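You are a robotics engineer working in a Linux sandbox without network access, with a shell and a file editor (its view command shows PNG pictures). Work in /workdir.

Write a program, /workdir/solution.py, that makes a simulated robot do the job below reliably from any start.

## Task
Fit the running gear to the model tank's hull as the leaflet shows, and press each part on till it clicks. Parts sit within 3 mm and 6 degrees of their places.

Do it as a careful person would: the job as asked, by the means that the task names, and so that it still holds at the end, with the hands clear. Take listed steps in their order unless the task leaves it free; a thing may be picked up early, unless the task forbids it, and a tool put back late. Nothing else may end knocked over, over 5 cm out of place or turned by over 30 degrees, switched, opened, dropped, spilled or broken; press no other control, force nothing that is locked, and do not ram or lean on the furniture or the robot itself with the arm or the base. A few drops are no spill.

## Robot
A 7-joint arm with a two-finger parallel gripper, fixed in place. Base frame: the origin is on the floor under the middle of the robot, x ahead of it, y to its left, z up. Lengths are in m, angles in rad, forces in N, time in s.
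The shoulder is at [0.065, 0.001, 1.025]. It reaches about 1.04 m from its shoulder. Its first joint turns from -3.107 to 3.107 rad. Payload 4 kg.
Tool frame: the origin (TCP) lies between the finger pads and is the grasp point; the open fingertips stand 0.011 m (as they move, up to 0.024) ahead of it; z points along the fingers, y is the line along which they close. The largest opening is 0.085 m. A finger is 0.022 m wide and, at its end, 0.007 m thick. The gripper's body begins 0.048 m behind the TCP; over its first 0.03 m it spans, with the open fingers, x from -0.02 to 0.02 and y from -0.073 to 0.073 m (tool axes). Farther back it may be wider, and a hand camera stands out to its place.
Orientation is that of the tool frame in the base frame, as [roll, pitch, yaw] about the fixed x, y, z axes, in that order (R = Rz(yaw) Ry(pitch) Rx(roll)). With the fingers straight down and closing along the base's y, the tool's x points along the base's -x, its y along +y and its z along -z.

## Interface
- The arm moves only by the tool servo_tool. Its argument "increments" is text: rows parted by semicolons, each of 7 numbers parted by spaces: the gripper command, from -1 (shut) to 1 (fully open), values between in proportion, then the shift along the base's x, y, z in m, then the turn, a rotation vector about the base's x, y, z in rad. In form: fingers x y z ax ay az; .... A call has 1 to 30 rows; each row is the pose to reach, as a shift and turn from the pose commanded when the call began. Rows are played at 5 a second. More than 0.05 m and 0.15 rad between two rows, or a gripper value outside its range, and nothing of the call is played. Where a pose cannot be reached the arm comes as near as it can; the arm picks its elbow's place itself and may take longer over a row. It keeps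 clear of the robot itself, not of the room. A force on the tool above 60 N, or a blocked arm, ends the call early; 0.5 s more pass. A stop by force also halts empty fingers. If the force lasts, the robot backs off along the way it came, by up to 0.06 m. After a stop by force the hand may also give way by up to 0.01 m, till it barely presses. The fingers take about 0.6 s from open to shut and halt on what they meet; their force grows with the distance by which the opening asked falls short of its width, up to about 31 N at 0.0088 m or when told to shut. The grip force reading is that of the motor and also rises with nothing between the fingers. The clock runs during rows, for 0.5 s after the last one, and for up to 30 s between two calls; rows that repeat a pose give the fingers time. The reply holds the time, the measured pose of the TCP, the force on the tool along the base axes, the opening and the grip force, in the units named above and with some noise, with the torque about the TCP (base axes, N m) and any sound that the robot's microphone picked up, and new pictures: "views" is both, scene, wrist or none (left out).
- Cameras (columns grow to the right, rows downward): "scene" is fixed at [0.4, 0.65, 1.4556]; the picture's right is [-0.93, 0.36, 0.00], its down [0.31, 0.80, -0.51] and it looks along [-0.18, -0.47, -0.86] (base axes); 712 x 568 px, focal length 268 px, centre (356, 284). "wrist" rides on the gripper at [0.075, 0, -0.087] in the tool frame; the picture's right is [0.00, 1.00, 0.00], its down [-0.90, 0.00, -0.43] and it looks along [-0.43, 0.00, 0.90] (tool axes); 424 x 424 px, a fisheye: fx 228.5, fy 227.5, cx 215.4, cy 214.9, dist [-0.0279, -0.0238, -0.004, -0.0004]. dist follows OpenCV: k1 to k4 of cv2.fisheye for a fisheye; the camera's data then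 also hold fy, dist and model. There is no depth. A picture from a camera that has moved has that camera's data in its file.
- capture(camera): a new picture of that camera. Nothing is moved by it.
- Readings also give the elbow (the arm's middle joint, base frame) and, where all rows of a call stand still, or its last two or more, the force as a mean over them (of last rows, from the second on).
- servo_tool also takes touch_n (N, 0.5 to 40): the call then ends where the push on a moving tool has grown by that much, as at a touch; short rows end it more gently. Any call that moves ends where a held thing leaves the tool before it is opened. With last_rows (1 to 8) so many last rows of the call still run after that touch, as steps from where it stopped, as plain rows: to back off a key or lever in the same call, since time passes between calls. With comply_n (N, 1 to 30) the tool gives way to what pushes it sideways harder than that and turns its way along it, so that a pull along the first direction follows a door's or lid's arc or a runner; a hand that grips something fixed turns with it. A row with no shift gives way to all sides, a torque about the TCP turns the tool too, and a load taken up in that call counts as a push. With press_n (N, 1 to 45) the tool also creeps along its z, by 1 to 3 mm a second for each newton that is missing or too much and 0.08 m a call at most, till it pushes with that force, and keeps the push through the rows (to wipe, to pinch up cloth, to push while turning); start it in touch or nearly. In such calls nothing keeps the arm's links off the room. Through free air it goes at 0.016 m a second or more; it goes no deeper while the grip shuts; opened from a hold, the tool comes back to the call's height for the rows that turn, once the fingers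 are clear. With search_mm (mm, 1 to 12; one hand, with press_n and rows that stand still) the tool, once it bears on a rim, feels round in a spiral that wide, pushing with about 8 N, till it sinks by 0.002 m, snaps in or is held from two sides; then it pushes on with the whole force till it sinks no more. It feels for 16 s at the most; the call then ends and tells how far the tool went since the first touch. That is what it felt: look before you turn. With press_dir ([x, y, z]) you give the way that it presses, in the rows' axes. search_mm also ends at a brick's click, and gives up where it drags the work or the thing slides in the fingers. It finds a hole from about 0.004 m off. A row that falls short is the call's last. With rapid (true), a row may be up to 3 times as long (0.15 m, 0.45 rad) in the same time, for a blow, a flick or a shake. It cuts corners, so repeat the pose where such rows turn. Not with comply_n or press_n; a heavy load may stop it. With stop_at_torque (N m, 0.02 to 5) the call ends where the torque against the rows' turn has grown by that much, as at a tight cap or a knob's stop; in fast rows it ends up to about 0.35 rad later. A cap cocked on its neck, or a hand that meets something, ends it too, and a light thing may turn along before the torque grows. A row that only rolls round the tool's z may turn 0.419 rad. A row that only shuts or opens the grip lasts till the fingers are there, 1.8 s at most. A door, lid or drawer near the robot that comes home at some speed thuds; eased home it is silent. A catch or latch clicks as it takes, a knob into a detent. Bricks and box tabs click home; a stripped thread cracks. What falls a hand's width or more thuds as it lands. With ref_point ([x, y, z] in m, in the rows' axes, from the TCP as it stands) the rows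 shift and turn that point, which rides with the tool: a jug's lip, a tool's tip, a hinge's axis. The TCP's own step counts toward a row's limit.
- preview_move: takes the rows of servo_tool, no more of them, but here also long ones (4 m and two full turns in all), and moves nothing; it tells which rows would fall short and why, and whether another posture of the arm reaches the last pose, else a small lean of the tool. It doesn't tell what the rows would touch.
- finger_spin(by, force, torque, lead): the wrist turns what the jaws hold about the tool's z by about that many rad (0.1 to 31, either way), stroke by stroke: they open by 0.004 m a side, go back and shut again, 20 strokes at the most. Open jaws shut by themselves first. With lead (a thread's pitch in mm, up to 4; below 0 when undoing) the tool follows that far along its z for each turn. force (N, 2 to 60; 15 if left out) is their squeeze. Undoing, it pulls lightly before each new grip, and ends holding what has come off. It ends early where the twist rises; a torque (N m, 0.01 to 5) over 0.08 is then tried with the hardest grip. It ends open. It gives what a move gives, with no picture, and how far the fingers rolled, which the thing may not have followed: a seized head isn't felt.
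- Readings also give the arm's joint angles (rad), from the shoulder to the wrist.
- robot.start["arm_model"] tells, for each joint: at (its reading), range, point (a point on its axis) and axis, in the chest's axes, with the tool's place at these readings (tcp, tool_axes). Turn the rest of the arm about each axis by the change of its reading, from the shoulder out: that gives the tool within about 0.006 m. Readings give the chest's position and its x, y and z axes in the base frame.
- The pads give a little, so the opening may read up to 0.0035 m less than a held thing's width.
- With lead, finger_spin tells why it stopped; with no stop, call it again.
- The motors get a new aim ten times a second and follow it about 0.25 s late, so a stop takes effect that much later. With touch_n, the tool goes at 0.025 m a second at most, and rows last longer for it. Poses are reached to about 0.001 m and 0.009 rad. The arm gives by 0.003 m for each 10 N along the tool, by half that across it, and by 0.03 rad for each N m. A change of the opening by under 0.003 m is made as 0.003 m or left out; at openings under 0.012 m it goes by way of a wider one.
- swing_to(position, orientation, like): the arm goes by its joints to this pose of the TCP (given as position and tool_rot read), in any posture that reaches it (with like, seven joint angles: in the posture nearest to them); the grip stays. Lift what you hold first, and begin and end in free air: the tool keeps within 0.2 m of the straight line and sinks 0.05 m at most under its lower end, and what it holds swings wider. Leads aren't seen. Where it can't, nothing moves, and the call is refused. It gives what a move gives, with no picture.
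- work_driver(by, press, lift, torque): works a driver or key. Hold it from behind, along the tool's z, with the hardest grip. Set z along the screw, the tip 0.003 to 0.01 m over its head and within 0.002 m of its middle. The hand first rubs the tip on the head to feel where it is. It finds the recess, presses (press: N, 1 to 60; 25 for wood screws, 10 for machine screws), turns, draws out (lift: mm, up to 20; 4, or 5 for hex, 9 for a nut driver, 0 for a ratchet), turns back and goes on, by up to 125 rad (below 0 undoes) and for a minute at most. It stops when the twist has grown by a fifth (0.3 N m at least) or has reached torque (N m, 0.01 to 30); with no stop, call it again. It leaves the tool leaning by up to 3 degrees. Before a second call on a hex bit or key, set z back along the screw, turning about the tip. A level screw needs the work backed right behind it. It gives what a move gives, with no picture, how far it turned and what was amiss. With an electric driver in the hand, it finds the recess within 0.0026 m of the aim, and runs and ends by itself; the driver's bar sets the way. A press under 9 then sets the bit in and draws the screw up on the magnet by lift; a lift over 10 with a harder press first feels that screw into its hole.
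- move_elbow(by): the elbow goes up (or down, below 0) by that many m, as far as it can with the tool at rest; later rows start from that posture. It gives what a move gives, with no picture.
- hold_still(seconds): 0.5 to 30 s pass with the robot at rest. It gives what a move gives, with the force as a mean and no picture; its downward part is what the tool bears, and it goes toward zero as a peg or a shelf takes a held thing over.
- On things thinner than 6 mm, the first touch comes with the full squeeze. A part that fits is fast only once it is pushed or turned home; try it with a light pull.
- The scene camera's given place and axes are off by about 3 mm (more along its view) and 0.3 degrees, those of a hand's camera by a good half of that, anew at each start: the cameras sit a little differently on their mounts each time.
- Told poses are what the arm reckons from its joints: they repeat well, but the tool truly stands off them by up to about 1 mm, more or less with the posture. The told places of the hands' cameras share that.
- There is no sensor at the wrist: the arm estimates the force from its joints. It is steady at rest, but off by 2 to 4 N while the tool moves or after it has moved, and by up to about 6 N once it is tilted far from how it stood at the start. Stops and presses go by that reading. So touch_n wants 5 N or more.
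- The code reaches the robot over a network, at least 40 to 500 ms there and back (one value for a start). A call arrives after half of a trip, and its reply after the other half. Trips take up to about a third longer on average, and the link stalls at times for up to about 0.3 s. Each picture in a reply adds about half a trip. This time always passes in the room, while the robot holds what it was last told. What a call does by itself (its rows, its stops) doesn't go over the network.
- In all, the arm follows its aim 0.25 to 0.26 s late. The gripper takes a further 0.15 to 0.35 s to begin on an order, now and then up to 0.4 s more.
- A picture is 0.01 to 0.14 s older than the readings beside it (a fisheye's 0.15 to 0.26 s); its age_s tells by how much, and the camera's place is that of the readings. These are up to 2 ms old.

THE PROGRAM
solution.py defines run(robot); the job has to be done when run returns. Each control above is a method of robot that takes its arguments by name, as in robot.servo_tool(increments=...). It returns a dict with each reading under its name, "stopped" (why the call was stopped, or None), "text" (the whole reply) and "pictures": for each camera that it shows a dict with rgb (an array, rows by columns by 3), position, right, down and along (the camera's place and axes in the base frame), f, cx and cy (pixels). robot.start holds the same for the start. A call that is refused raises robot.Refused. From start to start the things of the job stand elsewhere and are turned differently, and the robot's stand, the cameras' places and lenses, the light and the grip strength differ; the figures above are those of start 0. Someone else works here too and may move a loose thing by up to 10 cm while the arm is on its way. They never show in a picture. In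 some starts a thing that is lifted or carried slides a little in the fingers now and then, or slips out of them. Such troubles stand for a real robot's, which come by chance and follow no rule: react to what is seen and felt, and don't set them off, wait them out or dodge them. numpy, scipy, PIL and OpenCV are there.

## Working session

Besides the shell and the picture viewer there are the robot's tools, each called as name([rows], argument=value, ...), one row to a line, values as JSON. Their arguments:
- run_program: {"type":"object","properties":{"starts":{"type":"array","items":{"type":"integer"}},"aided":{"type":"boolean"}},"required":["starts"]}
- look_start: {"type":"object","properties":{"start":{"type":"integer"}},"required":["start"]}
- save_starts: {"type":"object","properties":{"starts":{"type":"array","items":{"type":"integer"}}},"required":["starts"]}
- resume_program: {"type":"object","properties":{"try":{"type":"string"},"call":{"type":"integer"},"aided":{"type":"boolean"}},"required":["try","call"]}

Start 0 reads:
clock: 0.0
position: [0.0064, 0.3762, 1.1222]
tool_rot: [-3.141, 0.0, -3.142]
ft_force: [0.0, 0.0, 0.0]
torque: [0.0, 0.0, 0.0]
width: 0.0853
gripper_force: 0.2
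joint angles: [1.696, 0.157, -0.014, 1.442, 0.002, 1.543, 1.431]
elbow: [0.057, 0.0659, 1.44]
chest position: [-0.0, -0.0, 1.0248]
chest axes: [[1.0, 0.0, 0.0], [0.0, 1.0, 0.0], [0.0, 0.0, 1.0]]
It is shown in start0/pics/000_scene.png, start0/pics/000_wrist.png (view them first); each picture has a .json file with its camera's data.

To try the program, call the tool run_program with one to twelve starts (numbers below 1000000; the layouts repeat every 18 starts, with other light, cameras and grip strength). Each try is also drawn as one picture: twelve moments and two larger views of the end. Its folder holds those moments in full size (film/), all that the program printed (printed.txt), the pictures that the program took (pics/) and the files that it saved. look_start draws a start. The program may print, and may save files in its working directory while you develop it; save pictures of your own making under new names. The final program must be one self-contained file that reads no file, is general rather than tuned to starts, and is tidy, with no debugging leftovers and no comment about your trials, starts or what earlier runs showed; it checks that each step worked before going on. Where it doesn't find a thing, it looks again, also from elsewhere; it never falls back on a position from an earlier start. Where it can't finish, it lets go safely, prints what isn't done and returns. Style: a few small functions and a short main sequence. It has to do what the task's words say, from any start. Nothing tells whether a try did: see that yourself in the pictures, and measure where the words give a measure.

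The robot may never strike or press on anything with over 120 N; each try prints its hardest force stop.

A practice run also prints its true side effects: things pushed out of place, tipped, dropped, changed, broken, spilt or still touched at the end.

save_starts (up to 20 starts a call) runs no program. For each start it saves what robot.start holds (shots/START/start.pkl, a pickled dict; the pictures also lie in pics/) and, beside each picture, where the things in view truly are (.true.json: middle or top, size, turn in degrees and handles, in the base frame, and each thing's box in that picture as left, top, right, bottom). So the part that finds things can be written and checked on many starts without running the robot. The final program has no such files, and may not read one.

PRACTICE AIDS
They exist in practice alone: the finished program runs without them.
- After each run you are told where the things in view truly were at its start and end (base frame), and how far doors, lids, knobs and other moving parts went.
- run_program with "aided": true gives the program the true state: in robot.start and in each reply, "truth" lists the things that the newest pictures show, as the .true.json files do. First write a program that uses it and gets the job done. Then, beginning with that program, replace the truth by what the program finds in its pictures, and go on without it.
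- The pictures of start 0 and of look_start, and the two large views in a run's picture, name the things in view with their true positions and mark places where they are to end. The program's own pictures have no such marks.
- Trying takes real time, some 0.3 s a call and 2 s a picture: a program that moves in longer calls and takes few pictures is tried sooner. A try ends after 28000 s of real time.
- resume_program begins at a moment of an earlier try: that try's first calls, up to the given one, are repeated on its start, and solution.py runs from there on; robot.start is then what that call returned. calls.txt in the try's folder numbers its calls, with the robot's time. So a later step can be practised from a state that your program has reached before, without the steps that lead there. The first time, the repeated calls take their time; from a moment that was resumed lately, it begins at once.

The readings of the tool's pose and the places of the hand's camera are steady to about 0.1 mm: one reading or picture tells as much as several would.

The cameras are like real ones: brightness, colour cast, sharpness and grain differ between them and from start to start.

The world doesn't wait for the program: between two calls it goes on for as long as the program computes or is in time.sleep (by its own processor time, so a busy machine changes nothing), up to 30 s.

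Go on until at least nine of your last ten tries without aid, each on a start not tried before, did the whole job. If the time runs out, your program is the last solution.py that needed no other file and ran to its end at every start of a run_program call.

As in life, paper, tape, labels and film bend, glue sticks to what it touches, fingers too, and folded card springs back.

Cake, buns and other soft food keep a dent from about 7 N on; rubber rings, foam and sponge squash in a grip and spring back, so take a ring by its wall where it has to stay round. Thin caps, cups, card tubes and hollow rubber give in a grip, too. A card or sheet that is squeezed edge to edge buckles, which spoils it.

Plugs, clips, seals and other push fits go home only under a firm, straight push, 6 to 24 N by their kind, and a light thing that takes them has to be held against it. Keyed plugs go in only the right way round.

```bash
cd /workdir; ls -laR . | head -50; cat start0/pics/*.json; nproc; free -g
```

```text
.:
total 16
drwxr-xr-x  4 agent agent 4096 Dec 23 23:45 .
drwxr-xr-x 22 root  root  4096 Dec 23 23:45 ..
drwxr-xr-x  2 agent agent 4096 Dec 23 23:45 pics
drwxr-xr-x  3 agent agent 4096 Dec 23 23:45 start0

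./pics:
total 8
drwxr-xr-x 2 agent agent 4096 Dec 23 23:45 .
drwxr-xr-x 4 agent agent 4096 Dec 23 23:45 ..

./start0:
total 12
drwxr-xr-x 3 agent agent 4096 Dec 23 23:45 .
drwxr-xr-x 4 agent agent 4096 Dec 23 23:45 ..
drwxr-xr-x 2 agent agent 4096 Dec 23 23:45 pics

./start0/pics:
total 804
drwxr-xr-x 2 agent agent   4096 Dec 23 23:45 .
drwxr-xr-x 3 agent agent   4096 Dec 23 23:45 ..
-rw-r--r-- 1 agent agent    191 Jan  1  1970 000_scene.json
-rw-r--r-- 1 agent agent 582643 Jan  1  1970 000_scene.png
-rw-r--r-- 1 agent agent    271 Jan  1  1970 000_wrist.json
-rw-r--r-- 1 agent agent 220862 Jan  1  1970 000_wrist.png
{"position": [0.4, 0.65, 1.4556], "right": [-0.9335, 0.3585, 0.0], "down": [0.3087, 0.804, -0.5082], "along": [-0.1822, -0.4744, -0.8612], "f": 268.3, "cx": 356.0, "cy": 284.0, "age_s": 0.04}{"position": [-0.0686, 0.3755, 1.21], "right": [0.0003, 1.0, 0.0015], "down": [0.9031, -0.001, 0.4294], "along": [0.4294, 0.0012, -0.9031], "f": 228.5, "cx": 215.4, "cy": 214.9, "fy": 227.5, "dist": [-0.0279, -0.0238, -0.004, -0.0004], "model": "fisheye", "age_s": 0.227}2
               total        used        free      shared  buff/cache   available
Mem:               3           0           3           0           0           3
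Swap:              0           0           0
```

View /workdir/start0/pics/000_scene.png

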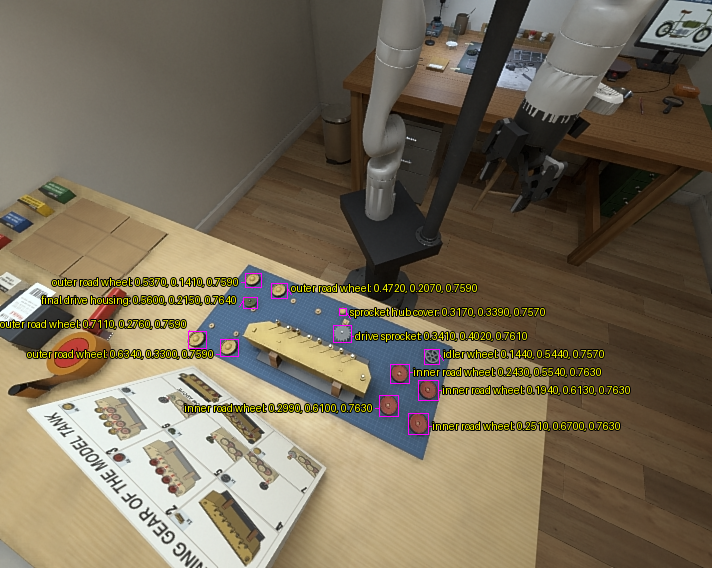

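View /workdir/start0/pics/000_wrist.png

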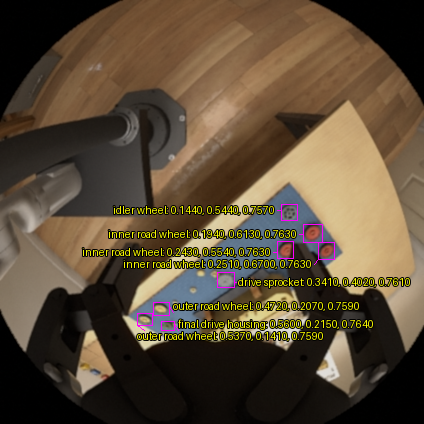

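save_starts(starts=[0,1,2,3,4,5,6,7,8,9,10,11,12,13,14,15,16,17])

```text
shots/0: start.pkl, pics/000_scene.true.json, pics/000_wrist.true.json
shots/1: start.pkl, pics/000_scene.true.json, pics/000_wrist.true.json
shots/2: start.pkl, pics/000_scene.true.json, pics/000_wrist.true.json
shots/3: start.pkl, pics/000_scene.true.json, pics/000_wrist.true.json
shots/4: start.pkl, pics/000_scene.true.json, pics/000_wrist.true.json
shots/5: start.pkl, pics/000_scene.true.json, pics/000_wrist.true.json
shots/6: start.pkl, pics/000_scene.true.json, pics/000_wrist.true.json
shots/7: start.pkl, pics/000_scene.true.json, pics/000_wrist.true.json
shots/8: start.pkl, pics/000_scene.true.json, pics/000_wrist.true.json
shots/9: start.pkl, pics/000_scene.true.json, pics/000_wrist.true.json
shots/10: start.pkl, pics/000_scene.true.json, pics/000_wrist.true.json
shots/11: start.pkl, pics/000_scene.true.json, pics/000_wrist.true.json
shots/12: start.pkl, pics/000_scene.true.json, pics/000_wrist.true.json
shots/13: start.pkl, pics/000_scene.true.json, pics/000_wrist.true.json
shots/14: start.pkl, pics/000_scene.true.json, pics/000_wrist.true.json
shots/15: start.pkl, pics/000_scene.true.json, pics/000_wrist.true.json
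shots/16: start.pkl, pics/000_scene.true.json, pics/000_wrist.true.json
shots/17: start.pkl, pics/000_scene.true.json, pics/000_wrist.true.json
```

```bash
cd /workdir; ls -R shots | head -30; cat shots/0/pics/*scene*.true.json; python3 -c "import cv2,scipy,numpy,sys;print(cv2.__version__,scipy.__version__,numpy.__version__,sys.version)"; pip list 2>/dev/null
```

```text
shots:
0
1
10
11
12
13
14
15
16
17
2
3
4
5
6
7
8
9

shots/0:
pics
start.pkl

shots/0/pics:
000_scene.json
000_scene.png
000_scene.true.json
000_wrist.json
000_wrist.png
{"time_s": 0.0, "things": [{"name": "inner road wheel", "centre": [0.299, 0.61, 0.763], "size": [0.044, 0.043, 0.011], "yaw": -45.0, "tilt": 0, "foot_top_z": [0.758, 0.769], "box": [379, 395, 398, 416]}, {"name": "outer road wheel", "centre": [0.634, 0.33, 0.759], "size": [0.044, 0.043, 0.016], "yaw": 175.0, "tilt": 0, "foot_top_z": [0.751, 0.767], "box": [220, 339, 238, 356]}, {"name": "inner road wheel", "centre": [0.251, 0.67, 0.763], "size": [0.044, 0.043, 0.011], "yaw": -45.0, "tilt": 0, "foot_top_z": [0.758, 0.769], "box": [408, 413, 428, 434]}, {"name": "outer road wheel", "centre": [0.537, 0.141, 0.759], "size": [0.044, 0.043, 0.016], "yaw": -120.0, "tilt": 0, "foot_top_z": [0.751, 0.767], "box": [245, 273, 261, 287]}, {"name": "inner road wheel", "centre": [0.243, 0.554, 0.763], "size": [0.044, 0.043, 0.011], "yaw": -45.0, "tilt": 0, "foot_top_z": [0.758, 0.769], "box": [390, 364, 409, 383]}, {"name": "outer road wheel", "centre": [0.472, 0.207, 0.759], "size": [0.044, 0.043, 0.016], "yaw": 176.0, "tilt": 0, "foot_top_z": [0.751, 0.767], "box": [271, 283, 287, 298]}, {"name": "inner road wheel", "centre": [0.194, 0.613, 0.763], "size": [0.044, 0.043, 0.011], "yaw": -45.0, "tilt": 0, "foot_top_z": [0.758, 0.769], "box": [418, 380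, 438, 400]}, {"name": "outer road wheel", "centre": [0.711, 0.276, 0.759], "size": [0.044, 0.043, 0.016], "yaw": -121.0, "tilt": 0, "foot_top_z": [0.751, 0.767], "box": [188, 331, 206, 348]}, {"name": "idler wheel", "centre": [0.144, 0.544, 0.757], "size": [0.037, 0.037, 0.012], "yaw": 110.0, "tilt": 0, "foot_top_z": [0.751, 0.763], "box": [424, 349, 439, 364]}, {"name": "final drive housing", "centre": [0.56, 0.215, 0.764], "size": [0.044, 0.033, 0.02], "yaw": 138.0, "tilt": 14, "foot_top_z": [0.75, 0.779], "box": [243, 297, 257, 308]}, {"name": "drive sprocket", "centre": [0.341, 0.402, 0.761], "size": [0.045, 0.044, 0.02], "yaw": 42.0, "tilt": 0, "foot_top_z": [0.751, 0.771], "box": [333, 325, 351, 342]}, {"name": "sprocket hub cover", "centre": [0.317, 0.339, 0.757], "size": [0.02, 0.02, 0.012], "yaw": 113.0, "tilt": 0, "foot_top_z": [0.751, 0.763], "box": [339, 308, 346, 315]}]}4.12.0 1.16.1 2.3.5 3.13.15 (main, Aug  5 2026, 12:25:43) [GCC 15.3.0]
```

```bash
cd /workdir; python3 -c "
import pickle,json
s=pickle.load(open('shots/0/start.pkl','rb'))
for k,v in s.items():
    if k!='pictures': print(k,':',v)
for k,v in s['pictures'].items(): print(k,{a:(b if a!='rgb' else b.shape) for a,b in v.items()})
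for i in range(18):
    s=pickle.load(open(f'shots/{i}/start.pkl','rb'))
    print(i,s['position'],s['tool_rot'],s['chest position'] if 'chest position' in s else '', s['pictures']['scene']['position'],s['pictures']['scene']['f'],s['pictures']['scene']['rgb'].shape,s['pictures']['wrist']['f'],s['pictures']['wrist']['rgb'].shape)
    t=json.load(open(f'shots/{i}/pics/000_scene.true.json'))
    for x in sorted(t['things'],key=lambda x:x['name']): print('    ',x['name'],x['centre'],x['size'],x['yaw'],x['tilt'],x['foot_top_z'],[k for k in x if k not in ('name','centre','size','yaw','tilt','foot_top_z','box')])
"; python3 -c "
import pkgutil;print([m.name for m in pkgutil.iter_modules() if 'site-packages' in str(m.module_finder)])"; which gcc g++ cc
```

```text
stopped : None
text : clock: 0.0
position: [0.0064, 0.3762, 1.1222]
tool_rot: [-3.141, 0.0, -3.142]
ft_force: [0.0, 0.0, 0.0]
torque: [0.0, 0.0, 0.0]
width: 0.0853
gripper_force: 0.2
joint angles: [1.696, 0.157, -0.014, 1.442, 0.002, 1.543, 1.431]
elbow: [0.057, 0.0659, 1.44]
chest position: [-0.0, -0.0, 1.0248]
chest axes: [[1.0, 0.0, 0.0], [0.0, 1.0, 0.0], [0.0, 0.0, 1.0]]
clock : 0.0
position : [0.0064, 0.3762, 1.1222]
tool_rot : [-3.141, 0.0, -3.142]
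ft_force : [0.0, 0.0, 0.0]
torque : [0.0, 0.0, 0.0]
width : 0.0853
gripper_force : 0.2
joint angles : [1.696, 0.157, -0.014, 1.442, 0.002, 1.543, 1.431]
elbow : [0.057, 0.0659, 1.44]
chest position : [-0.0, -0.0, 1.0248]
chest axes : [[1.0, 0.0, 0.0], [0.0, 1.0, 0.0], [0.0, 0.0, 1.0]]
arm_model : {'at': [1.69716, 0.15673, -0.01414, 1.44182, 0.00209, 1.54252, 1.43065], 'range': [[-3.05433, 3.05433], [-2.19911, 2.19911], [-3.05433, 3.05433], [0.03491, 2.53073], [-3.05433, 3.05433], [-2.04204, 2.04204], [-3.05433, 3.05433]], 'point': [[0.06, 0.0, -0.1284], [0.0653, 0.0007, 0.0], [0.0675, 0.0341, 0.2078], [0.0571, 0.0658, 0.4156], [0.0216, 0.2712, 0.4099], [0.0066, 0.376, 0.4069], [0.0064, 0.376, 0.2395]], 'axis': [[0.0, 0.0, 1.0], [-0.992, -0.126, 0.0], [0.0197, -0.1549, -0.9877], [-0.9902, -0.1399, 0.0022], [0.1399, -0.9898, 0.0277], [-0.9902, -0.1399, 0.0001], [0.0002, -0.0005, 1.0]], 'slides': [False, False, False, False, False, False, False], 'tcp': [0.0064, 0.3761, 0.0974], 'tool_axes': [[-1.0, -0.0002, 0.0002], [-0.0002, 1.0, 0.0005], [-0.0002, 0.0005, -1.0]]}
scene {'position': array([0.4   , 0.65  , 1.4556]), 'right': array([-0.9335,  0.3585,  0.    ]), 'down': array([ 0.3087,  0.804 , -0.5082]), 'along': array([-0.1822, -0.4744, -0.8612]), 'f': 268.3, 'cx': 356.0, 'cy': 284.0, 'age_s': 0.04, 'rgb': (568, 712, 3)}
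wrist {'position': array([-0.0686,  0.3755,  1.21  ]), 'right': array([3.0e-04, 1.0e+00, 1.5e-03]), 'down': array([ 0.9031, -0.001 ,  0.4294]), 'along': array([ 0.4294,  0.0012, -0.9031]), 'f': 228.5, 'cx': 215.4, 'cy': 214.9, 'fy': 227.5, 'dist': array([-0.0279, -0.0238, -0.004 , -0.0004]), 'model': 'fisheye', 'age_s': 0.227, 'rgb': (424, 424, 3)}
0 [0.0064, 0.3762, 1.1222] [-3.141, 0.0, -3.142] [-0.0, -0.0, 1.0248] [0.4    0.65   1.4556] 268.3 (568, 712, 3) 228.5 (424, 424, 3)
     drive sprocket [0.341, 0.402, 0.761] [0.045, 0.044, 0.02] 42.0 0 [0.751, 0.771] []
     final drive housing [0.56, 0.215, 0.764] [0.044, 0.033, 0.02] 138.0 14 [0.75, 0.779] []
     idler wheel [0.144, 0.544, 0.757] [0.037, 0.037, 0.012] 110.0 0 [0.751, 0.763] []
     inner road wheel [0.299, 0.61, 0.763] [0.044, 0.043, 0.011] -45.0 0 [0.758, 0.769] []
     inner road wheel [0.251, 0.67, 0.763] [0.044, 0.043, 0.011] -45.0 0 [0.758, 0.769] []
     inner road wheel [0.243, 0.554, 0.763] [0.044, 0.043, 0.011] -45.0 0 [0.758, 0.769] []
     inner road wheel [0.194, 0.613, 0.763] [0.044, 0.043, 0.011] -45.0 0 [0.758, 0.769] []
     outer road wheel [0.634, 0.33, 0.759] [0.044, 0.043, 0.016] 175.0 0 [0.751, 0.767] []
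     outer road wheel [0.537, 0.141, 0.759] [0.044, 0.043, 0.016] -120.0 0 [0.751, 0.767] []
     outer road wheel [0.472, 0.207, 0.759] [0.044, 0.043, 0.016] 176.0 0 [0.751, 0.767] []
     outer road wheel [0.711, 0.276, 0.759] [0.044, 0.043, 0.016] -121.0 0 [0.751, 0.767] []
     sprocket hub cover [0.317, 0.339, 0.757] [0.02, 0.02, 0.012] 113.0 0 [0.751, 0.763] []
1 [0.4283, 0.1565, 1.0357] [3.141, 0.0, -3.142] [0.0001, -0.0001, 1.0249] [0.4    0.5    1.4555] 282.0 (568, 712, 3) 228.5 (424, 424, 3)
     drive sprocket [0.236, 0.267, 0.761] [0.045, 0.044, 0.02] -137.0 0 [0.751, 0.771] []
     final drive housing [0.033, 0.449, 0.761] [0.044, 0.033, 0.02] 122.0 0 [0.751, 0.771] []
     idler wheel [0.2, 0.689, 0.752] [0.037, 0.037, 0.012] -66.0 21 [0.738, 0.767] []
     inner road wheel [0.193, 0.575, 0.763] [0.044, 0.043, 0.011] -45.0 0 [0.758, 0.769] []
     inner road wheel [0.145, 0.634, 0.763] [0.044, 0.043, 0.011] -45.0 0 [0.758, 0.769] []
     inner road wheel [0.136, 0.518, 0.763] [0.044, 0.043, 0.011] -45.0 0 [0.758, 0.769] []
     inner road wheel [0.088, 0.578, 0.763] [0.044, 0.043, 0.011] -45.0 0 [0.758, 0.769] []
     outer road wheel [0.525, 0.282, 0.763] [0.044, 0.043, 0.016] -66.0 10 [0.75, 0.775] []
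     outer road wheel [0.603, 0.251, 0.759] [0.044, 0.043, 0.016] -21.0 0 [0.751, 0.767] []
     outer road wheel [0.374, 0.166, 0.759] [0.044, 0.043, 0.016] -1.0 0 [0.751, 0.767] []
     outer road wheel [0.441, 0.098, 0.759] [0.044, 0.043, 0.016] 24.0 0 [0.751, 0.767] []
     sprocket hub cover [0.443, 0.182, 0.757] [0.02, 0.02, 0.012] -42.0 0 [0.751, 0.763] []
     tank hull [0.333, 0.404, 0.809] [0.322, 0.116, 0.116] -45.0 0 [0.751, 0.867] []
     tank project board [0.301, 0.371, 0.752] [0.66, 0.28, 0.024] -45.0 0 [0.74, 0.764] []
2 [0.4601, -0.0077, 1.1052] [-3.141, 0.0, 3.14] [0.0, 0.0, 1.0249] [ 0.05   -0.65    1.2956] 271.6 (568, 712, 3) 228.5 (424, 424, 3)
     drive sprocket [0.473, -0.203, 0.757] [0.045, 0.044, 0.02] -114.0 23 [0.736, 0.778] []
     final drive housing [0.535, 0.283, 0.761] [0.044, 0.033, 0.02] 98.0 0 [0.751, 0.771] []
     idler wheel [0.551, 0.079, 0.757] [0.037, 0.037, 0.012] -80.0 0 [0.751, 0.763] []
     inner road wheel [0.693, 0.22, 0.763] [0.044, 0.043, 0.011] -90.0 0 [0.758, 0.769] []
     inner road wheel [0.701, 0.296, 0.763] [0.044, 0.043, 0.011] -90.0 0 [0.758, 0.769] []
     inner road wheel [0.613, 0.22, 0.763] [0.044, 0.043, 0.011] -90.0 0 [0.758, 0.769] []
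     inner road wheel [0.621, 0.296, 0.763] [0.044, 0.043, 0.011] -90.0 0 [0.758, 0.769] []
     outer road wheel [0.758, -0.216, 0.759] [0.044, 0.043, 0.016] 13.0 0 [0.751, 0.767] []
     outer road wheel [0.699, -0.324, 0.761] [0.044, 0.043, 0.016] 93.0 14 [0.747, 0.775] []
     outer road wheel [0.761, -0.3, 0.759] [0.044, 0.043, 0.016] 89.0 0 [0.751, 0.767] []
     outer road wheel [0.621, -0.296, 0.766] [0.044, 0.043, 0.016] -90.0 0 [0.758, 0.774] []
     sprocket hub cover [0.527, -0.293, 0.757] [0.02, 0.02, 0.012] -2.0 0 [0.751, 0.763] []
     tank hull [0.671, 0.0, 0.809] [0.322, 0.116, 0.116] -90.0 0 [0.751, 0.867] []
     tank project board [0.625, 0.0, 0.752] [0.66, 0.28, 0.024] -90.0 0 [0.74, 0.764] []
3 [0.4238, 0.105, 1.0351] [3.141, 0.005, -3.137] [0.0001, 0.0, 1.0247] [0.05   0.5    1.4556] 269.9 (568, 712, 3) 228.5 (424, 424, 3)
     drive sprocket [0.167, 0.33, 0.761] [0.045, 0.044, 0.02] 82.0 0 [0.751, 0.771] []
     final drive housing [0.291, 0.294, 0.761] [0.044, 0.033, 0.02] -20.0 0 [0.751, 0.771] []
     idler wheel [0.218, 0.648, 0.757] [0.037, 0.037, 0.012] -108.0 0 [0.751, 0.763] []
     inner road wheel [0.228, 0.54, 0.763] [0.044, 0.043, 0.011] -45.0 0 [0.758, 0.769] []
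     inner road wheel [0.18, 0.599, 0.763] [0.044, 0.043, 0.011] -45.0 0 [0.758, 0.769] []
     inner road wheel [0.172, 0.483, 0.763] [0.044, 0.043, 0.011] -45.0 0 [0.758, 0.769] []
     inner road wheel [0.124, 0.542, 0.763] [0.044, 0.043, 0.011] -45.0 0 [0.758, 0.769] []
     outer road wheel [0.54, 0.228, 0.766] [0.044, 0.043, 0.016] -45.0 0 [0.758, 0.774] []
     outer road wheel [0.514, 0.034, 0.756] [0.044, 0.043, 0.016] -107.0 23 [0.737, 0.775] []
     outer road wheel [0.291, 0.195, 0.759] [0.044, 0.043, 0.016] -136.0 0 [0.751, 0.767] []
     outer road wheel [0.648, 0.209, 0.759] [0.044, 0.043, 0.016] -7.0 0 [0.751, 0.767] []
     sprocket hub cover [0.58, 0.132, 0.757] [0.02, 0.02, 0.012] 90.0 0 [0.751, 0.763] []
     tank hull [0.368, 0.368, 0.809] [0.322, 0.116, 0.116] -45.0 0 [0.751, 0.867] []
     tank project board [0.336, 0.336, 0.752] [0.66, 0.28, 0.024] -45.0 0 [0.74, 0.764] []
4 [0.1059, 0.4472, 1.0688] [3.14, 0.0, -3.141] [0.0001, 0.0, 1.0247] [0.22   0.65   1.2955] 285.6 (568, 712, 3) 228.5 (424, 424, 3)
     drive sprocket [0.423, 0.113, 0.761] [0.045, 0.044, 0.02] -120.0 0 [0.751, 0.771] []
     final drive housing [0.131, 0.4, 0.761] [0.044, 0.033, 0.02] -86.0 0 [0.751, 0.771] []
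     idler wheel [0.327, 0.139, 0.755] [0.037, 0.037, 0.012] -50.0 31 [0.739, 0.77] []
     inner road wheel [0.228, 0.54, 0.763] [0.044, 0.043, 0.011] -45.0 0 [0.758, 0.769] []
     inner road wheel [0.18, 0.599, 0.763] [0.044, 0.043, 0.011] -45.0 0 [0.758, 0.769] []
     inner road wheel [0.172, 0.483, 0.763] [0.044, 0.043, 0.011] -45.0 0 [0.758, 0.769] []
     inner road wheel [0.124, 0.542, 0.763] [0.044, 0.043, 0.011] -45.0 0 [0.758, 0.769] []
     outer road wheel [0.54, 0.228, 0.766] [0.044, 0.043, 0.016] -45.0 0 [0.758, 0.774] []
     outer road wheel [0.514, 0.033, 0.756] [0.044, 0.043, 0.016] -17.0 22 [0.737, 0.775] []
     outer road wheel [0.312, 0.276, 0.759] [0.044, 0.043, 0.016] 85.0 0 [0.751, 0.767] []
     outer road wheel [0.571, 0.111, 0.759] [0.044, 0.043, 0.016] -150.0 0 [0.751, 0.767] []
     sprocket hub cover [0.213, 0.265, 0.757] [0.02, 0.02, 0.012] 178.0 0 [0.751, 0.763] []
     tank hull [0.368, 0.368, 0.809] [0.322, 0.116, 0.116] -45.0 0 [0.751, 0.867] []
     tank project board [0.336, 0.336, 0.752] [0.66, 0.28, 0.024] -45.0 0 [0.74, 0.764] []
5 [0.4254, 0.3392, 1.0596] [3.14, 0.001, -3.14] [0.0002, 0.0001, 1.0248] [0.05   0.65   1.4556] 300.6 (568, 712, 3) 228.5 (424, 424, 3)
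     drive sprocket [0.312, 0.244, 0.768] [0.045, 0.044, 0.02] -45.0 0 [0.758, 0.778] []
     final drive housing [0.397, 0.186, 0.764] [0.044, 0.033, 0.02] 155.0 14 [0.748, 0.78] []
     idler wheel [0.066, 0.506, 0.757] [0.037, 0.037, 0.012] 81.0 0 [0.751, 0.763] []
     inner road wheel [0.228, 0.54, 0.763] [0.044, 0.043, 0.011] -45.0 0 [0.758, 0.769] []
     inner road wheel [0.18, 0.599, 0.763] [0.044, 0.043, 0.011] -45.0 0 [0.758, 0.769] []
     inner road wheel [0.172, 0.483, 0.763] [0.044, 0.043, 0.011] -45.0 0 [0.758, 0.769] []
     inner road wheel [0.124, 0.542, 0.763] [0.044, 0.043, 0.011] -45.0 0 [0.758, 0.769] []
     outer road wheel [0.559, 0.327, 0.755] [0.044, 0.043, 0.016] -29.0 20 [0.738, 0.772] []
     outer road wheel [0.476, 0.037, 0.759] [0.044, 0.043, 0.016] -149.0 0 [0.751, 0.767] []
     outer road wheel [0.424, 0.115, 0.759] [0.044, 0.043, 0.016] -16.0 0 [0.751, 0.767] []
     outer road wheel [0.639, 0.15, 0.755] [0.044, 0.043, 0.016] 62.0 18 [0.738, 0.771] []
     sprocket hub cover [0.503, 0.095, 0.757] [0.02, 0.02, 0.012] -118.0 0 [0.751, 0.763] []
     tank hull [0.368, 0.368, 0.809] [0.322, 0.116, 0.116] -45.0 0 [0.751, 0.867] []
     tank leaflet [0.654, 0.494, 0.873] [0.42, 0.193, 0.265] -57.0 0 [0.74, 1.005] []
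     tank project board [0.336, 0.336, 0.752] [0.66, 0.28, 0.024] -45.0 0 [0.74, 0.764] []
6 [0.3454, 0.3035, 1.1017] [3.141, 0.0, 3.141] [0.0, 0.0001, 1.0248] [ 0.4    -0.5     1.2956] 294.4 (568, 712, 3) 228.5 (424, 424, 3)
     drive sprocket [0.215, 0.412, 0.761] [0.045, 0.044, 0.02] 40.0 0 [0.751, 0.771] []
     final drive housing [0.109, 0.572, 0.761] [0.044, 0.033, 0.02] -121.0 0 [0.751, 0.771] []
     idler wheel [0.463, 0.243, 0.757] [0.037, 0.037, 0.012] 99.0 0 [0.751, 0.763] []
     inner road wheel [0.299, 0.61, 0.763] [0.044, 0.043, 0.011] -45.0 0 [0.758, 0.769] []
     inner road wheel [0.251, 0.67, 0.763] [0.044, 0.043, 0.011] -45.0 0 [0.758, 0.769] []
     inner road wheel [0.243, 0.554, 0.763] [0.044, 0.043, 0.011] -45.0 0 [0.758, 0.769] []
     inner road wheel [0.194, 0.613, 0.763] [0.044, 0.043, 0.011] -45.0 0 [0.758, 0.769] []
     outer road wheel [0.64, 0.312, 0.759] [0.044, 0.043, 0.016] -154.0 0 [0.751, 0.767] []
     outer road wheel [0.536, 0.158, 0.759] [0.044, 0.043, 0.016] -62.0 0 [0.751, 0.767] []
     outer road wheel [0.593, 0.21, 0.763] [0.044, 0.043, 0.016] 141.0 10 [0.751, 0.775] []
     outer road wheel [0.687, 0.223, 0.759] [0.044, 0.043, 0.016] 123.0 0 [0.751, 0.767] []
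     sprocket hub cover [0.315, 0.436, 0.757] [0.02, 0.02, 0.012] 32.0 0 [0.751, 0.763] []
     tank hull [0.439, 0.439, 0.809] [0.322, 0.116, 0.116] -45.0 0 [0.751, 0.867] []
     tank project board [0.407, 0.407, 0.752] [0.66, 0.28, 0.024] -45.0 0 [0.74, 0.764] []
7 [0.108, 0.3604, 1.0999] [-3.142, -0.002, -3.14] [0.0, 0.0001, 1.0248] [0.4    0.5    1.4556] 344.6 (568, 712, 3) 228.5 (424, 424, 3)
     drive sprocket [0.193, 0.342, 0.759] [0.045, 0.044, 0.02] 43.0 28 [0.739, 0.778] []
     final drive housing [0.288, 0.241, 0.757] [0.044, 0.033, 0.02] -65.0 25 [0.738, 0.776] []
     idler wheel [0.146, 0.428, 0.757] [0.037, 0.037, 0.012] -151.0 0 [0.751, 0.763] []
     inner road wheel [0.264, 0.575, 0.763] [0.044, 0.043, 0.011] -45.0 0 [0.758, 0.769] []
     inner road wheel [0.216, 0.634, 0.763] [0.044, 0.043, 0.011] -45.0 0 [0.758, 0.769] []
     inner road wheel [0.207, 0.518, 0.763] [0.044, 0.043, 0.011] -45.0 0 [0.758, 0.769] []
     inner road wheel [0.159, 0.578, 0.763] [0.044, 0.043, 0.011] -45.0 0 [0.758, 0.769] []
     outer road wheel [0.608, 0.315, 0.759] [0.044, 0.043, 0.016] 108.0 0 [0.751, 0.767] []
     outer road wheel [0.544, 0.117, 0.759] [0.044, 0.043, 0.016] 26.0 0 [0.751, 0.767] []
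     outer road wheel [0.458, 0.156, 0.759] [0.044, 0.043, 0.016] 108.0 0 [0.751, 0.767] []
     outer road wheel [0.347, 0.177, 0.755] [0.044, 0.043, 0.016] -135.0 19 [0.74, 0.77] []
     sprocket hub cover [0.25, 0.387, 0.757] [0.02, 0.02, 0.012] -86.0 0 [0.751, 0.763] []
     tank hull [0.404, 0.404, 0.809] [0.322, 0.116, 0.116] -45.0 0 [0.751, 0.867] []
     tank project board [0.371, 0.371, 0.752] [0.66, 0.28, 0.024] -45.0 0 [0.74, 0.764] []
8 [0.4907, 0.1879, 1.118] [-3.14, -0.002, -3.14] [-0.0002, 0.0, 1.0247] [0.22   0.5    1.4556] 273.6 (568, 712, 3) 228.5 (424, 424, 3)
     drive sprocket [0.291, -0.173, 0.761] [0.045, 0.044, 0.02] 103.0 0 [0.751, 0.771] []
     final drive housing [0.315, 0.057, 0.761] [0.044, 0.033, 0.02] 89.0 0 [0.751, 0.771] []
     idler wheel [0.296, 0.138, 0.757] [0.037, 0.037, 0.012] -151.0 0 [0.751, 0.763] []
     inner road wheel [0.493, 0.22, 0.763] [0.044, 0.043, 0.011] -90.0 0 [0.758, 0.769] []
     inner road wheel [0.501, 0.296, 0.763] [0.044, 0.043, 0.011] -90.0 0 [0.758, 0.769] []
     inner road wheel [0.413, 0.22, 0.763] [0.044, 0.043, 0.011] -90.0 0 [0.758, 0.769] []
     inner road wheel [0.421, 0.296, 0.763] [0.044, 0.043, 0.011] -90.0 0 [0.758, 0.769] []
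     outer road wheel [0.493, -0.22, 0.766] [0.044, 0.043, 0.016] -90.0 0 [0.758, 0.774] []
     outer road wheel [0.552, -0.301, 0.759] [0.044, 0.043, 0.016] -155.0 0 [0.751, 0.767] []
     outer road wheel [0.323, -0.104, 0.759] [0.044, 0.043, 0.016] 117.0 0 [0.751, 0.767] []
     outer road wheel [0.397, -0.28, 0.763] [0.044, 0.043, 0.016] -109.0 9 [0.75, 0.775] []
     sprocket hub cover [0.327, -0.273, 0.757] [0.02, 0.02, 0.012] -146.0 0 [0.751, 0.763] []
     tank hull [0.471, 0.0, 0.809] [0.322, 0.116, 0.116] -90.0 0 [0.751, 0.867] []
     tank project board [0.425, 0.0, 0.752] [0.66, 0.28, 0.024] -90.0 0 [0.74, 0.764] []
9 [0.3497, 0.323, 1.0505] [-3.141, 0.0, 3.14] [0.0001, -0.0002, 1.0249] [ 0.05   -0.5     1.4556] 359.7 (568, 712, 3) 228.5 (424, 424, 3)
     drive sprocket [0.278, 0.011, 0.758] [0.045, 0.044, 0.02] 117.0 28 [0.735, 0.782] []
     final drive housing [0.274, 0.29, 0.757] [0.044, 0.033, 0.02] 171.0 22 [0.739, 0.776] []
     idler wheel [0.316, 0.201, 0.757] [0.037, 0.037, 0.012] -22.0 0 [0.751, 0.763] []
     inner road wheel [0.493, 0.32, 0.763] [0.044, 0.043, 0.011] -90.0 0 [0.758, 0.769] []
     inner road wheel [0.501, 0.396, 0.763] [0.044, 0.043, 0.011] -90.0 0 [0.758, 0.769] []
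     inner road wheel [0.413, 0.32, 0.763] [0.044, 0.043, 0.011] -90.0 0 [0.758, 0.769] []
     inner road wheel [0.421, 0.396, 0.763] [0.044, 0.043, 0.011] -90.0 0 [0.758, 0.769] []
     outer road wheel [0.502, -0.094, 0.763] [0.044, 0.043, 0.016] -178.0 10 [0.75, 0.775] []
     outer road wheel [0.391, -0.214, 0.759] [0.044, 0.043, 0.016] 55.0 0 [0.751, 0.767] []
     outer road wheel [0.371, -0.129, 0.759] [0.044, 0.043, 0.016] 144.0 0 [0.751, 0.767] []
     outer road wheel [0.297, -0.089, 0.759] [0.044, 0.043, 0.016] -31.0 0 [0.751, 0.767] []
     sprocket hub cover [0.376, 0.143, 0.757] [0.02, 0.02, 0.012] -104.0 0 [0.751, 0.763] []
     tank hull [0.471, 0.1, 0.809] [0.322, 0.116, 0.116] -90.0 0 [0.751, 0.867] []
     tank leaflet [0.723, 0.211, 0.873] [0.42, 0.193, 0.265] -99.0 0 [0.74, 1.005] []
     tank project board [0.425, 0.1, 0.752] [0.66, 0.28, 0.024] -90.0 0 [0.74, 0.764] []
10 [0.3651, 0.2798, 1.0955] [-3.141, 0.002, -3.142] [0.0, -0.0, 1.0248] [0.22   0.65   1.4556] 291.4 (568, 712, 3) 228.5 (424, 424, 3)
     drive sprocket [0.268, 0.392, 0.761] [0.045, 0.044, 0.02] 27.0 0 [0.751, 0.771] []
     final drive housing [0.087, 0.591, 0.761] [0.044, 0.033, 0.02] -58.0 0 [0.751, 0.771] []
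     idler wheel [0.111, 0.513, 0.757] [0.037, 0.037, 0.012] -62.0 0 [0.751, 0.763] []
     inner road wheel [0.228, 0.681, 0.763] [0.044, 0.043, 0.011] -45.0 0 [0.758, 0.769] []
     inner road wheel [0.18, 0.74, 0.763] [0.044, 0.043, 0.011] -45.0 0 [0.758, 0.769] []
     inner road wheel [0.172, 0.624, 0.763] [0.044, 0.043, 0.011] -45.0 0 [0.758, 0.769] []
     inner road wheel [0.124, 0.684, 0.763] [0.044, 0.043, 0.011] -45.0 0 [0.758, 0.769] []
     outer road wheel [0.598, 0.426, 0.756] [0.044, 0.043, 0.016] 7.0 23 [0.737, 0.775] []
     outer road wheel [0.563, 0.28, 0.763] [0.044, 0.043, 0.016] -69.0 10 [0.75, 0.776] []
     outer road wheel [0.393, 0.272, 0.759] [0.044, 0.043, 0.016] -42.0 0 [0.751, 0.767] []
     outer road wheel [0.687, 0.348, 0.754] [0.044, 0.043, 0.016] -61.0 16 [0.738, 0.77] []
     sprocket hub cover [0.464, 0.341, 0.757] [0.02, 0.02, 0.012] 80.0 0 [0.751, 0.763] []
     tank hull [0.368, 0.51, 0.809] [0.322, 0.116, 0.116] -45.0 0 [0.751, 0.867] []
     tank project board [0.336, 0.477, 0.752] [0.66, 0.28, 0.024] -45.0 0 [0.74, 0.764] []
11 [0.3504, -0.2976, 1.0692] [-3.142, 0.0, -3.141] [0.0001, -0.0, 1.0248] [0.22   0.65   1.2956] 339.5 (568, 712, 3) 228.5 (424, 424, 3)
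     drive sprocket [0.315, -0.275, 0.761] [0.045, 0.044, 0.02] -7.0 0 [0.751, 0.771] []
     final drive housing [0.158, -0.399, 0.761] [0.044, 0.033, 0.02] 109.0 0 [0.751, 0.771] []
     idler wheel [0.501, 0.008, 0.757] [0.037, 0.037, 0.012] 74.0 0 [0.751, 0.763] []
     inner road wheel [0.61, -0.158, 0.763] [0.044, 0.043, 0.011] -135.0 0 [0.758, 0.769] []
     inner road wheel [0.67, -0.11, 0.763] [0.044, 0.043, 0.011] -135.0 0 [0.758, 0.769] []
     inner road wheel [0.554, -0.101, 0.763] [0.044, 0.043, 0.011] -135.0 0 [0.758, 0.769] []
     inner road wheel [0.613, -0.053, 0.763] [0.044, 0.043, 0.011] -135.0 0 [0.758, 0.769] []
     outer road wheel [0.311, -0.499, 0.759] [0.044, 0.043, 0.016] 57.0 0 [0.751, 0.767] []
     outer road wheel [0.265, -0.431, 0.759] [0.044, 0.043, 0.016] -62.0 0 [0.751, 0.767] []
     outer road wheel [0.264, -0.612, 0.754] [0.044, 0.043, 0.016] 143.0 18 [0.74, 0.769] []
     outer road wheel [0.116, -0.465, 0.754] [0.044, 0.043, 0.016] -156.0 17 [0.738, 0.771] []
     sprocket hub cover [0.179, -0.233, 0.75] [0.02, 0.02, 0.012] 75.0 90 [0.737, 0.763] []
     tank hull [0.439, -0.298, 0.809] [0.322, 0.116, 0.116] -135.0 0 [0.751, 0.867] []
     tank project board [0.407, -0.265, 0.752] [0.66, 0.28, 0.024] -135.0 0 [0.74, 0.764] []
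12 [0.4237, 0.1416, 1.1239] [-3.141, 0.0, 3.141] [-0.0001, 0.0001, 1.0249] [0.22   0.5    1.4556] 284.4 (568, 712, 3) 228.5 (424, 424, 3)
     drive sprocket [0.392, -0.237, 0.761] [0.045, 0.044, 0.02] -3.0 0 [0.751, 0.771] []
     final drive housing [0.358, 0.25, 0.761] [0.044, 0.033, 0.02] 127.0 0 [0.751, 0.771] []
     idler wheel [0.338, 0.115, 0.757] [0.037, 0.037, 0.012] 28.0 0 [0.751, 0.763] []
     inner road wheel [0.543, 0.22, 0.763] [0.044, 0.043, 0.011] -90.0 0 [0.758, 0.769] []
     inner road wheel [0.551, 0.296, 0.763] [0.044, 0.043, 0.011] -90.0 0 [0.758, 0.769] []
     inner road wheel [0.463, 0.22, 0.763] [0.044, 0.043, 0.011] -90.0 0 [0.758, 0.769] []
     inner road wheel [0.471, 0.296, 0.763] [0.044, 0.043, 0.011] -90.0 0 [0.758, 0.769] []
     outer road wheel [0.641, -0.233, 0.748] [0.044, 0.043, 0.016] 83.0 0 [0.74, 0.756] []
     outer road wheel [0.421, -0.15, 0.759] [0.044, 0.043, 0.016] 103.0 0 [0.751, 0.767] []
     outer road wheel [0.315, -0.059, 0.754] [0.044, 0.043, 0.016] -112.0 16 [0.738, 0.77] []
     outer road wheel [0.467, -0.347, 0.754] [0.044, 0.043, 0.016] 31.0 17 [0.738, 0.771] []
     sprocket hub cover [0.49, -0.204, 0.757] [0.02, 0.02, 0.012] 150.0 0 [0.751, 0.763] []
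     tank hull [0.521, 0.0, 0.809] [0.322, 0.116, 0.116] -90.0 0 [0.751, 0.867] []
     tank project board [0.475, 0.0, 0.752] [0.66, 0.28, 0.024] -90.0 0 [0.74, 0.764] []
13 [-0.0612, 0.3712, 1.075] [-3.141, 0.0, 3.141] [-0.0, -0.0001, 1.0246] [0.4    0.5    1.4556] 253.8 (568, 712, 3) 228.5 (424, 424, 3)
     drive sprocket [0.472, 0.163, 0.761] [0.045, 0.044, 0.02] 118.0 0 [0.751, 0.771] []
     final drive housing [0.155, 0.369, 0.756] [0.044, 0.033, 0.02] 108.0 22 [0.737, 0.775] []
     idler wheel [0.076, 0.459, 0.754] [0.037, 0.037, 0.012] -140.0 28 [0.739, 0.769] []
     inner road wheel [0.228, 0.61, 0.763] [0.044, 0.043, 0.011] -45.0 0 [0.758, 0.769] []
     inner road wheel [0.18, 0.67, 0.763] [0.044, 0.043, 0.011] -45.0 0 [0.758, 0.769] []
     inner road wheel [0.172, 0.554, 0.763] [0.044, 0.043, 0.011] -45.0 0 [0.758, 0.769] []
     inner road wheel [0.124, 0.613, 0.763] [0.044, 0.043, 0.011] -45.0 0 [0.758, 0.769] []
     outer road wheel [0.514, 0.451, 0.754] [0.044, 0.043, 0.016] 113.0 17 [0.738, 0.771] []
     outer road wheel [0.622, 0.235, 0.759] [0.044, 0.043, 0.016] 128.0 0 [0.751, 0.767] []
     outer road wheel [0.28, 0.327, 0.759] [0.044, 0.043, 0.016] -18.0 0 [0.751, 0.767] []
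     outer road wheel [0.358, 0.191, 0.759] [0.044, 0.043, 0.016] -90.0 0 [0.751, 0.767] []
     sprocket hub cover [0.52, 0.282, 0.757] [0.02, 0.02, 0.012] 35.0 0 [0.751, 0.763] []
14 [-0.1318, 0.3526, 1.0486] [3.14, -0.001, 3.14] [-0.0001, 0.0001, 1.0249] [0.4    0.65   1.2956] 306.2 (568, 712, 3) 228.5 (424, 424, 3)
     drive sprocket [0.225, 0.23, 0.756] [0.045, 0.044, 0.02] -133.0 19 [0.739, 0.773] []
     final drive housing [0.108, 0.377, 0.761] [0.044, 0.033, 0.02] -68.0 0 [0.751, 0.771] []
     idler wheel [0.04, 0.487, 0.757] [0.037, 0.037, 0.012] -2.0 0 [0.751, 0.763] []
     inner road wheel [0.122, 0.646, 0.763] [0.044, 0.043, 0.011] -45.0 0 [0.758, 0.769] []
     inner road wheel [0.074, 0.705, 0.763] [0.044, 0.043, 0.011] -45.0 0 [0.758, 0.769] []
     inner road wheel [0.066, 0.589, 0.763] [0.044, 0.043, 0.011] -45.0 0 [0.758, 0.769] []
     inner road wheel [0.018, 0.648, 0.763] [0.044, 0.043, 0.011] -45.0 0 [0.758, 0.769] []
     outer road wheel [0.403, 0.488, 0.755] [0.044, 0.043, 0.016] 156.0 18 [0.738, 0.771] []
     outer road wheel [0.515, 0.299, 0.763] [0.044, 0.043, 0.016] 105.0 10 [0.75, 0.776] []
     outer road wheel [0.372, 0.15, 0.759] [0.044, 0.043, 0.016] -25.0 0 [0.751, 0.767] []
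     outer road wheel [0.332, 0.231, 0.759] [0.044, 0.043, 0.016] 20.0 0 [0.751, 0.767] []
     sprocket hub cover [0.051, 0.406, 0.746] [0.02, 0.02, 0.012] -140.0 0 [0.74, 0.752] []
15 [0.2261, 0.4011, 1.0896] [3.14, 0.002, 3.14] [-0.0, 0.0001, 1.025] [0.4    0.65   1.4555] 319.3 (568, 712, 3) 228.5 (424, 424, 3)
     drive sprocket [0.471, 0.175, 0.761] [0.045, 0.044, 0.02] -162.0 0 [0.751, 0.771] []
     final drive housing [0.117, 0.548, 0.761] [0.044, 0.033, 0.02] -58.0 0 [0.751, 0.771] []
     idler wheel [0.347, 0.35, 0.765] [0.037, 0.037, 0.012] 1.0 0 [0.759, 0.771] []
     inner road wheel [0.264, 0.646, 0.763] [0.044, 0.043, 0.011] -45.0 0 [0.758, 0.769] []
     inner road wheel [0.216, 0.705, 0.763] [0.044, 0.043, 0.011] -45.0 0 [0.758, 0.769] []
     inner road wheel [0.207, 0.589, 0.763] [0.044, 0.043, 0.011] -45.0 0 [0.758, 0.769] []
     inner road wheel [0.159, 0.648, 0.763] [0.044, 0.043, 0.011] -45.0 0 [0.758, 0.769] []
     outer road wheel [0.598, 0.368, 0.759] [0.044, 0.043, 0.016] -108.0 0 [0.751, 0.767] []
     outer road wheel [0.664, 0.243, 0.754] [0.044, 0.043, 0.016] 53.0 17 [0.739, 0.769] []
     outer road wheel [0.381, 0.24, 0.759] [0.044, 0.043, 0.016] 19.0 0 [0.751, 0.767] []
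     outer road wheel [0.594, 0.176, 0.755] [0.044, 0.043, 0.016] 145.0 18 [0.739, 0.77] []
     sprocket hub cover [0.485, 0.286, 0.757] [0.02, 0.02, 0.012] 63.0 0 [0.751, 0.763] []
     tank hull [0.404, 0.474, 0.809] [0.322, 0.116, 0.116] -45.0 0 [0.751, 0.867] []
     tank project board [0.371, 0.442, 0.752] [0.66, 0.28, 0.024] -45.0 0 [0.74, 0.764] []
16 [0.3935, 0.193, 1.0953] [-3.14, 0.002, -3.141] [-0.0001, -0.0001, 1.0247] [ 0.05   -0.5     1.2956] 313.8 (568, 712, 3) 228.5 (424, 424, 3)
     drive sprocket [0.403, 0.107, 0.761] [0.045, 0.044, 0.02] 175.0 0 [0.751, 0.771] []
     final drive housing [0.434, 0.213, 0.761] [0.044, 0.033, 0.02] -82.0 0 [0.751, 0.771] []
     idler wheel [0.45, 0.337, 0.754] [0.037, 0.037, 0.012] 93.0 29 [0.74, 0.769] []
     inner road wheel [0.593, 0.22, 0.763] [0.044, 0.043, 0.011] -90.0 0 [0.758, 0.769] []
     inner road wheel [0.601, 0.296, 0.763] [0.044, 0.043, 0.011] -90.0 0 [0.758, 0.769] []
     inner road wheel [0.513, 0.22, 0.763] [0.044, 0.043, 0.011] -90.0 0 [0.758, 0.769] []
     inner road wheel [0.521, 0.296, 0.763] [0.044, 0.043, 0.011] -90.0 0 [0.758, 0.769] []
     outer road wheel [0.685, -0.128, 0.754] [0.044, 0.043, 0.016] -17.0 16 [0.739, 0.769] []
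     outer road wheel [0.402, -0.247, 0.759] [0.044, 0.043, 0.016] -66.0 0 [0.751, 0.767] []
     outer road wheel [0.448, -0.078, 0.759] [0.044, 0.043, 0.016] -127.0 0 [0.751, 0.767] []
     outer road wheel [0.551, -0.224, 0.759] [0.044, 0.043, 0.016] 98.0 0 [0.751, 0.767] []
     sprocket hub cover [0.399, -0.187, 0.757] [0.02, 0.02, 0.012] 43.0 0 [0.751, 0.763] []
     tank hull [0.571, 0.0, 0.809] [0.322, 0.116, 0.116] -90.0 0 [0.751, 0.867] []
     tank project board [0.525, 0.0, 0.752] [0.66, 0.28, 0.024] -90.0 0 [0.74, 0.764] []
17 [0.2026, 0.4128, 1.0878] [3.142, 0.0, -3.141] [0.0001, -0.0001, 1.0248] [0.22   0.65   1.2956] 239.5 (568, 712, 3) 228.5 (424, 424, 3)
     drive sprocket [0.491, 0.064, 0.761] [0.045, 0.044, 0.02] 133.0 0 [0.751, 0.771] []
     final drive housing [0.25, 0.278, 0.761] [0.044, 0.033, 0.02] -35.0 0 [0.751, 0.771] []
     idler wheel [0.18, 0.409, 0.757] [0.037, 0.037, 0.012] -56.0 0 [0.751, 0.763] []
     inner road wheel [0.228, 0.54, 0.763] [0.044, 0.043, 0.011] -45.0 0 [0.758, 0.769] []
     inner road wheel [0.18, 0.599, 0.763] [0.044, 0.043, 0.011] -45.0 0 [0.758, 0.769] []
     inner road wheel [0.172, 0.483, 0.763] [0.044, 0.043, 0.011] -45.0 0 [0.758, 0.769] []
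     inner road wheel [0.124, 0.542, 0.763] [0.044, 0.043, 0.011] -45.0 0 [0.758, 0.769] []
     outer road wheel [0.58, 0.286, 0.759] [0.044, 0.043, 0.016] 14.0 0 [0.751, 0.767] []
     outer road wheel [0.587, 0.109, 0.756] [0.044, 0.043, 0.016] 134.0 23 [0.74, 0.773] []
     outer road wheel [0.286, 0.21, 0.759] [0.044, 0.043, 0.016] -45.0 0 [0.751, 0.767] []
     outer road wheel [0.415, 0.148, 0.759] [0.044, 0.043, 0.016] 67.0 0 [0.751, 0.767] []
     sprocket hub cover [0.105, 0.386, 0.757] [0.02, 0.02, 0.012] 67.0 0 [0.751, 0.763] []
     tank hull [0.368, 0.368, 0.809] [0.322, 0.116, 0.116] -45.0 0 [0.751, 0.867] []
     tank project board [0.336, 0.336, 0.752] [0.66, 0.28, 0.024] -45.0 0 [0.74, 0.764] []
['OpenGL', 'PIL', 'absl', 'etils', 'fsspec', 'glfw', 'importlib_resources', 'mujoco', 'numpy', 'scipy', 'typing_extensions', 'zipp']which: no gcc in (/usr/local/sbin:/usr/local/bin:/usr/sbin:/usr/bin:/sbin:/bin)
which: no g++ in (/usr/local/sbin:/usr/local/bin:/usr/sbin:/usr/bin:/sbin:/bin)
which: no cc in (/usr/local/sbin:/usr/local/bin:/usr/sbin:/usr/bin:/sbin:/bin)
```

```bash
cd /workdir; mkdir -p v; python3 -c "
import cv2,numpy as np
for k in range(3):
    ims=[cv2.resize(cv2.imread(f'shots/{i}/pics/000_scene.png'),(712,568)) for i in range(6*k,6*k+6)]
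    cv2.imwrite(f'v/m{k}.png',np.vstack([np.hstack(ims[:3]),np.hstack(ims[3:])]))
im=cv2.imread('shots/0/pics/000_scene.png')
cv2.imwrite('v/a.png',cv2.resize(im[250:568,0:470],None,fx=3.5,fy=3.5,interpolation=cv2.INTER_CUBIC))
"
```

```text
(no output)
```

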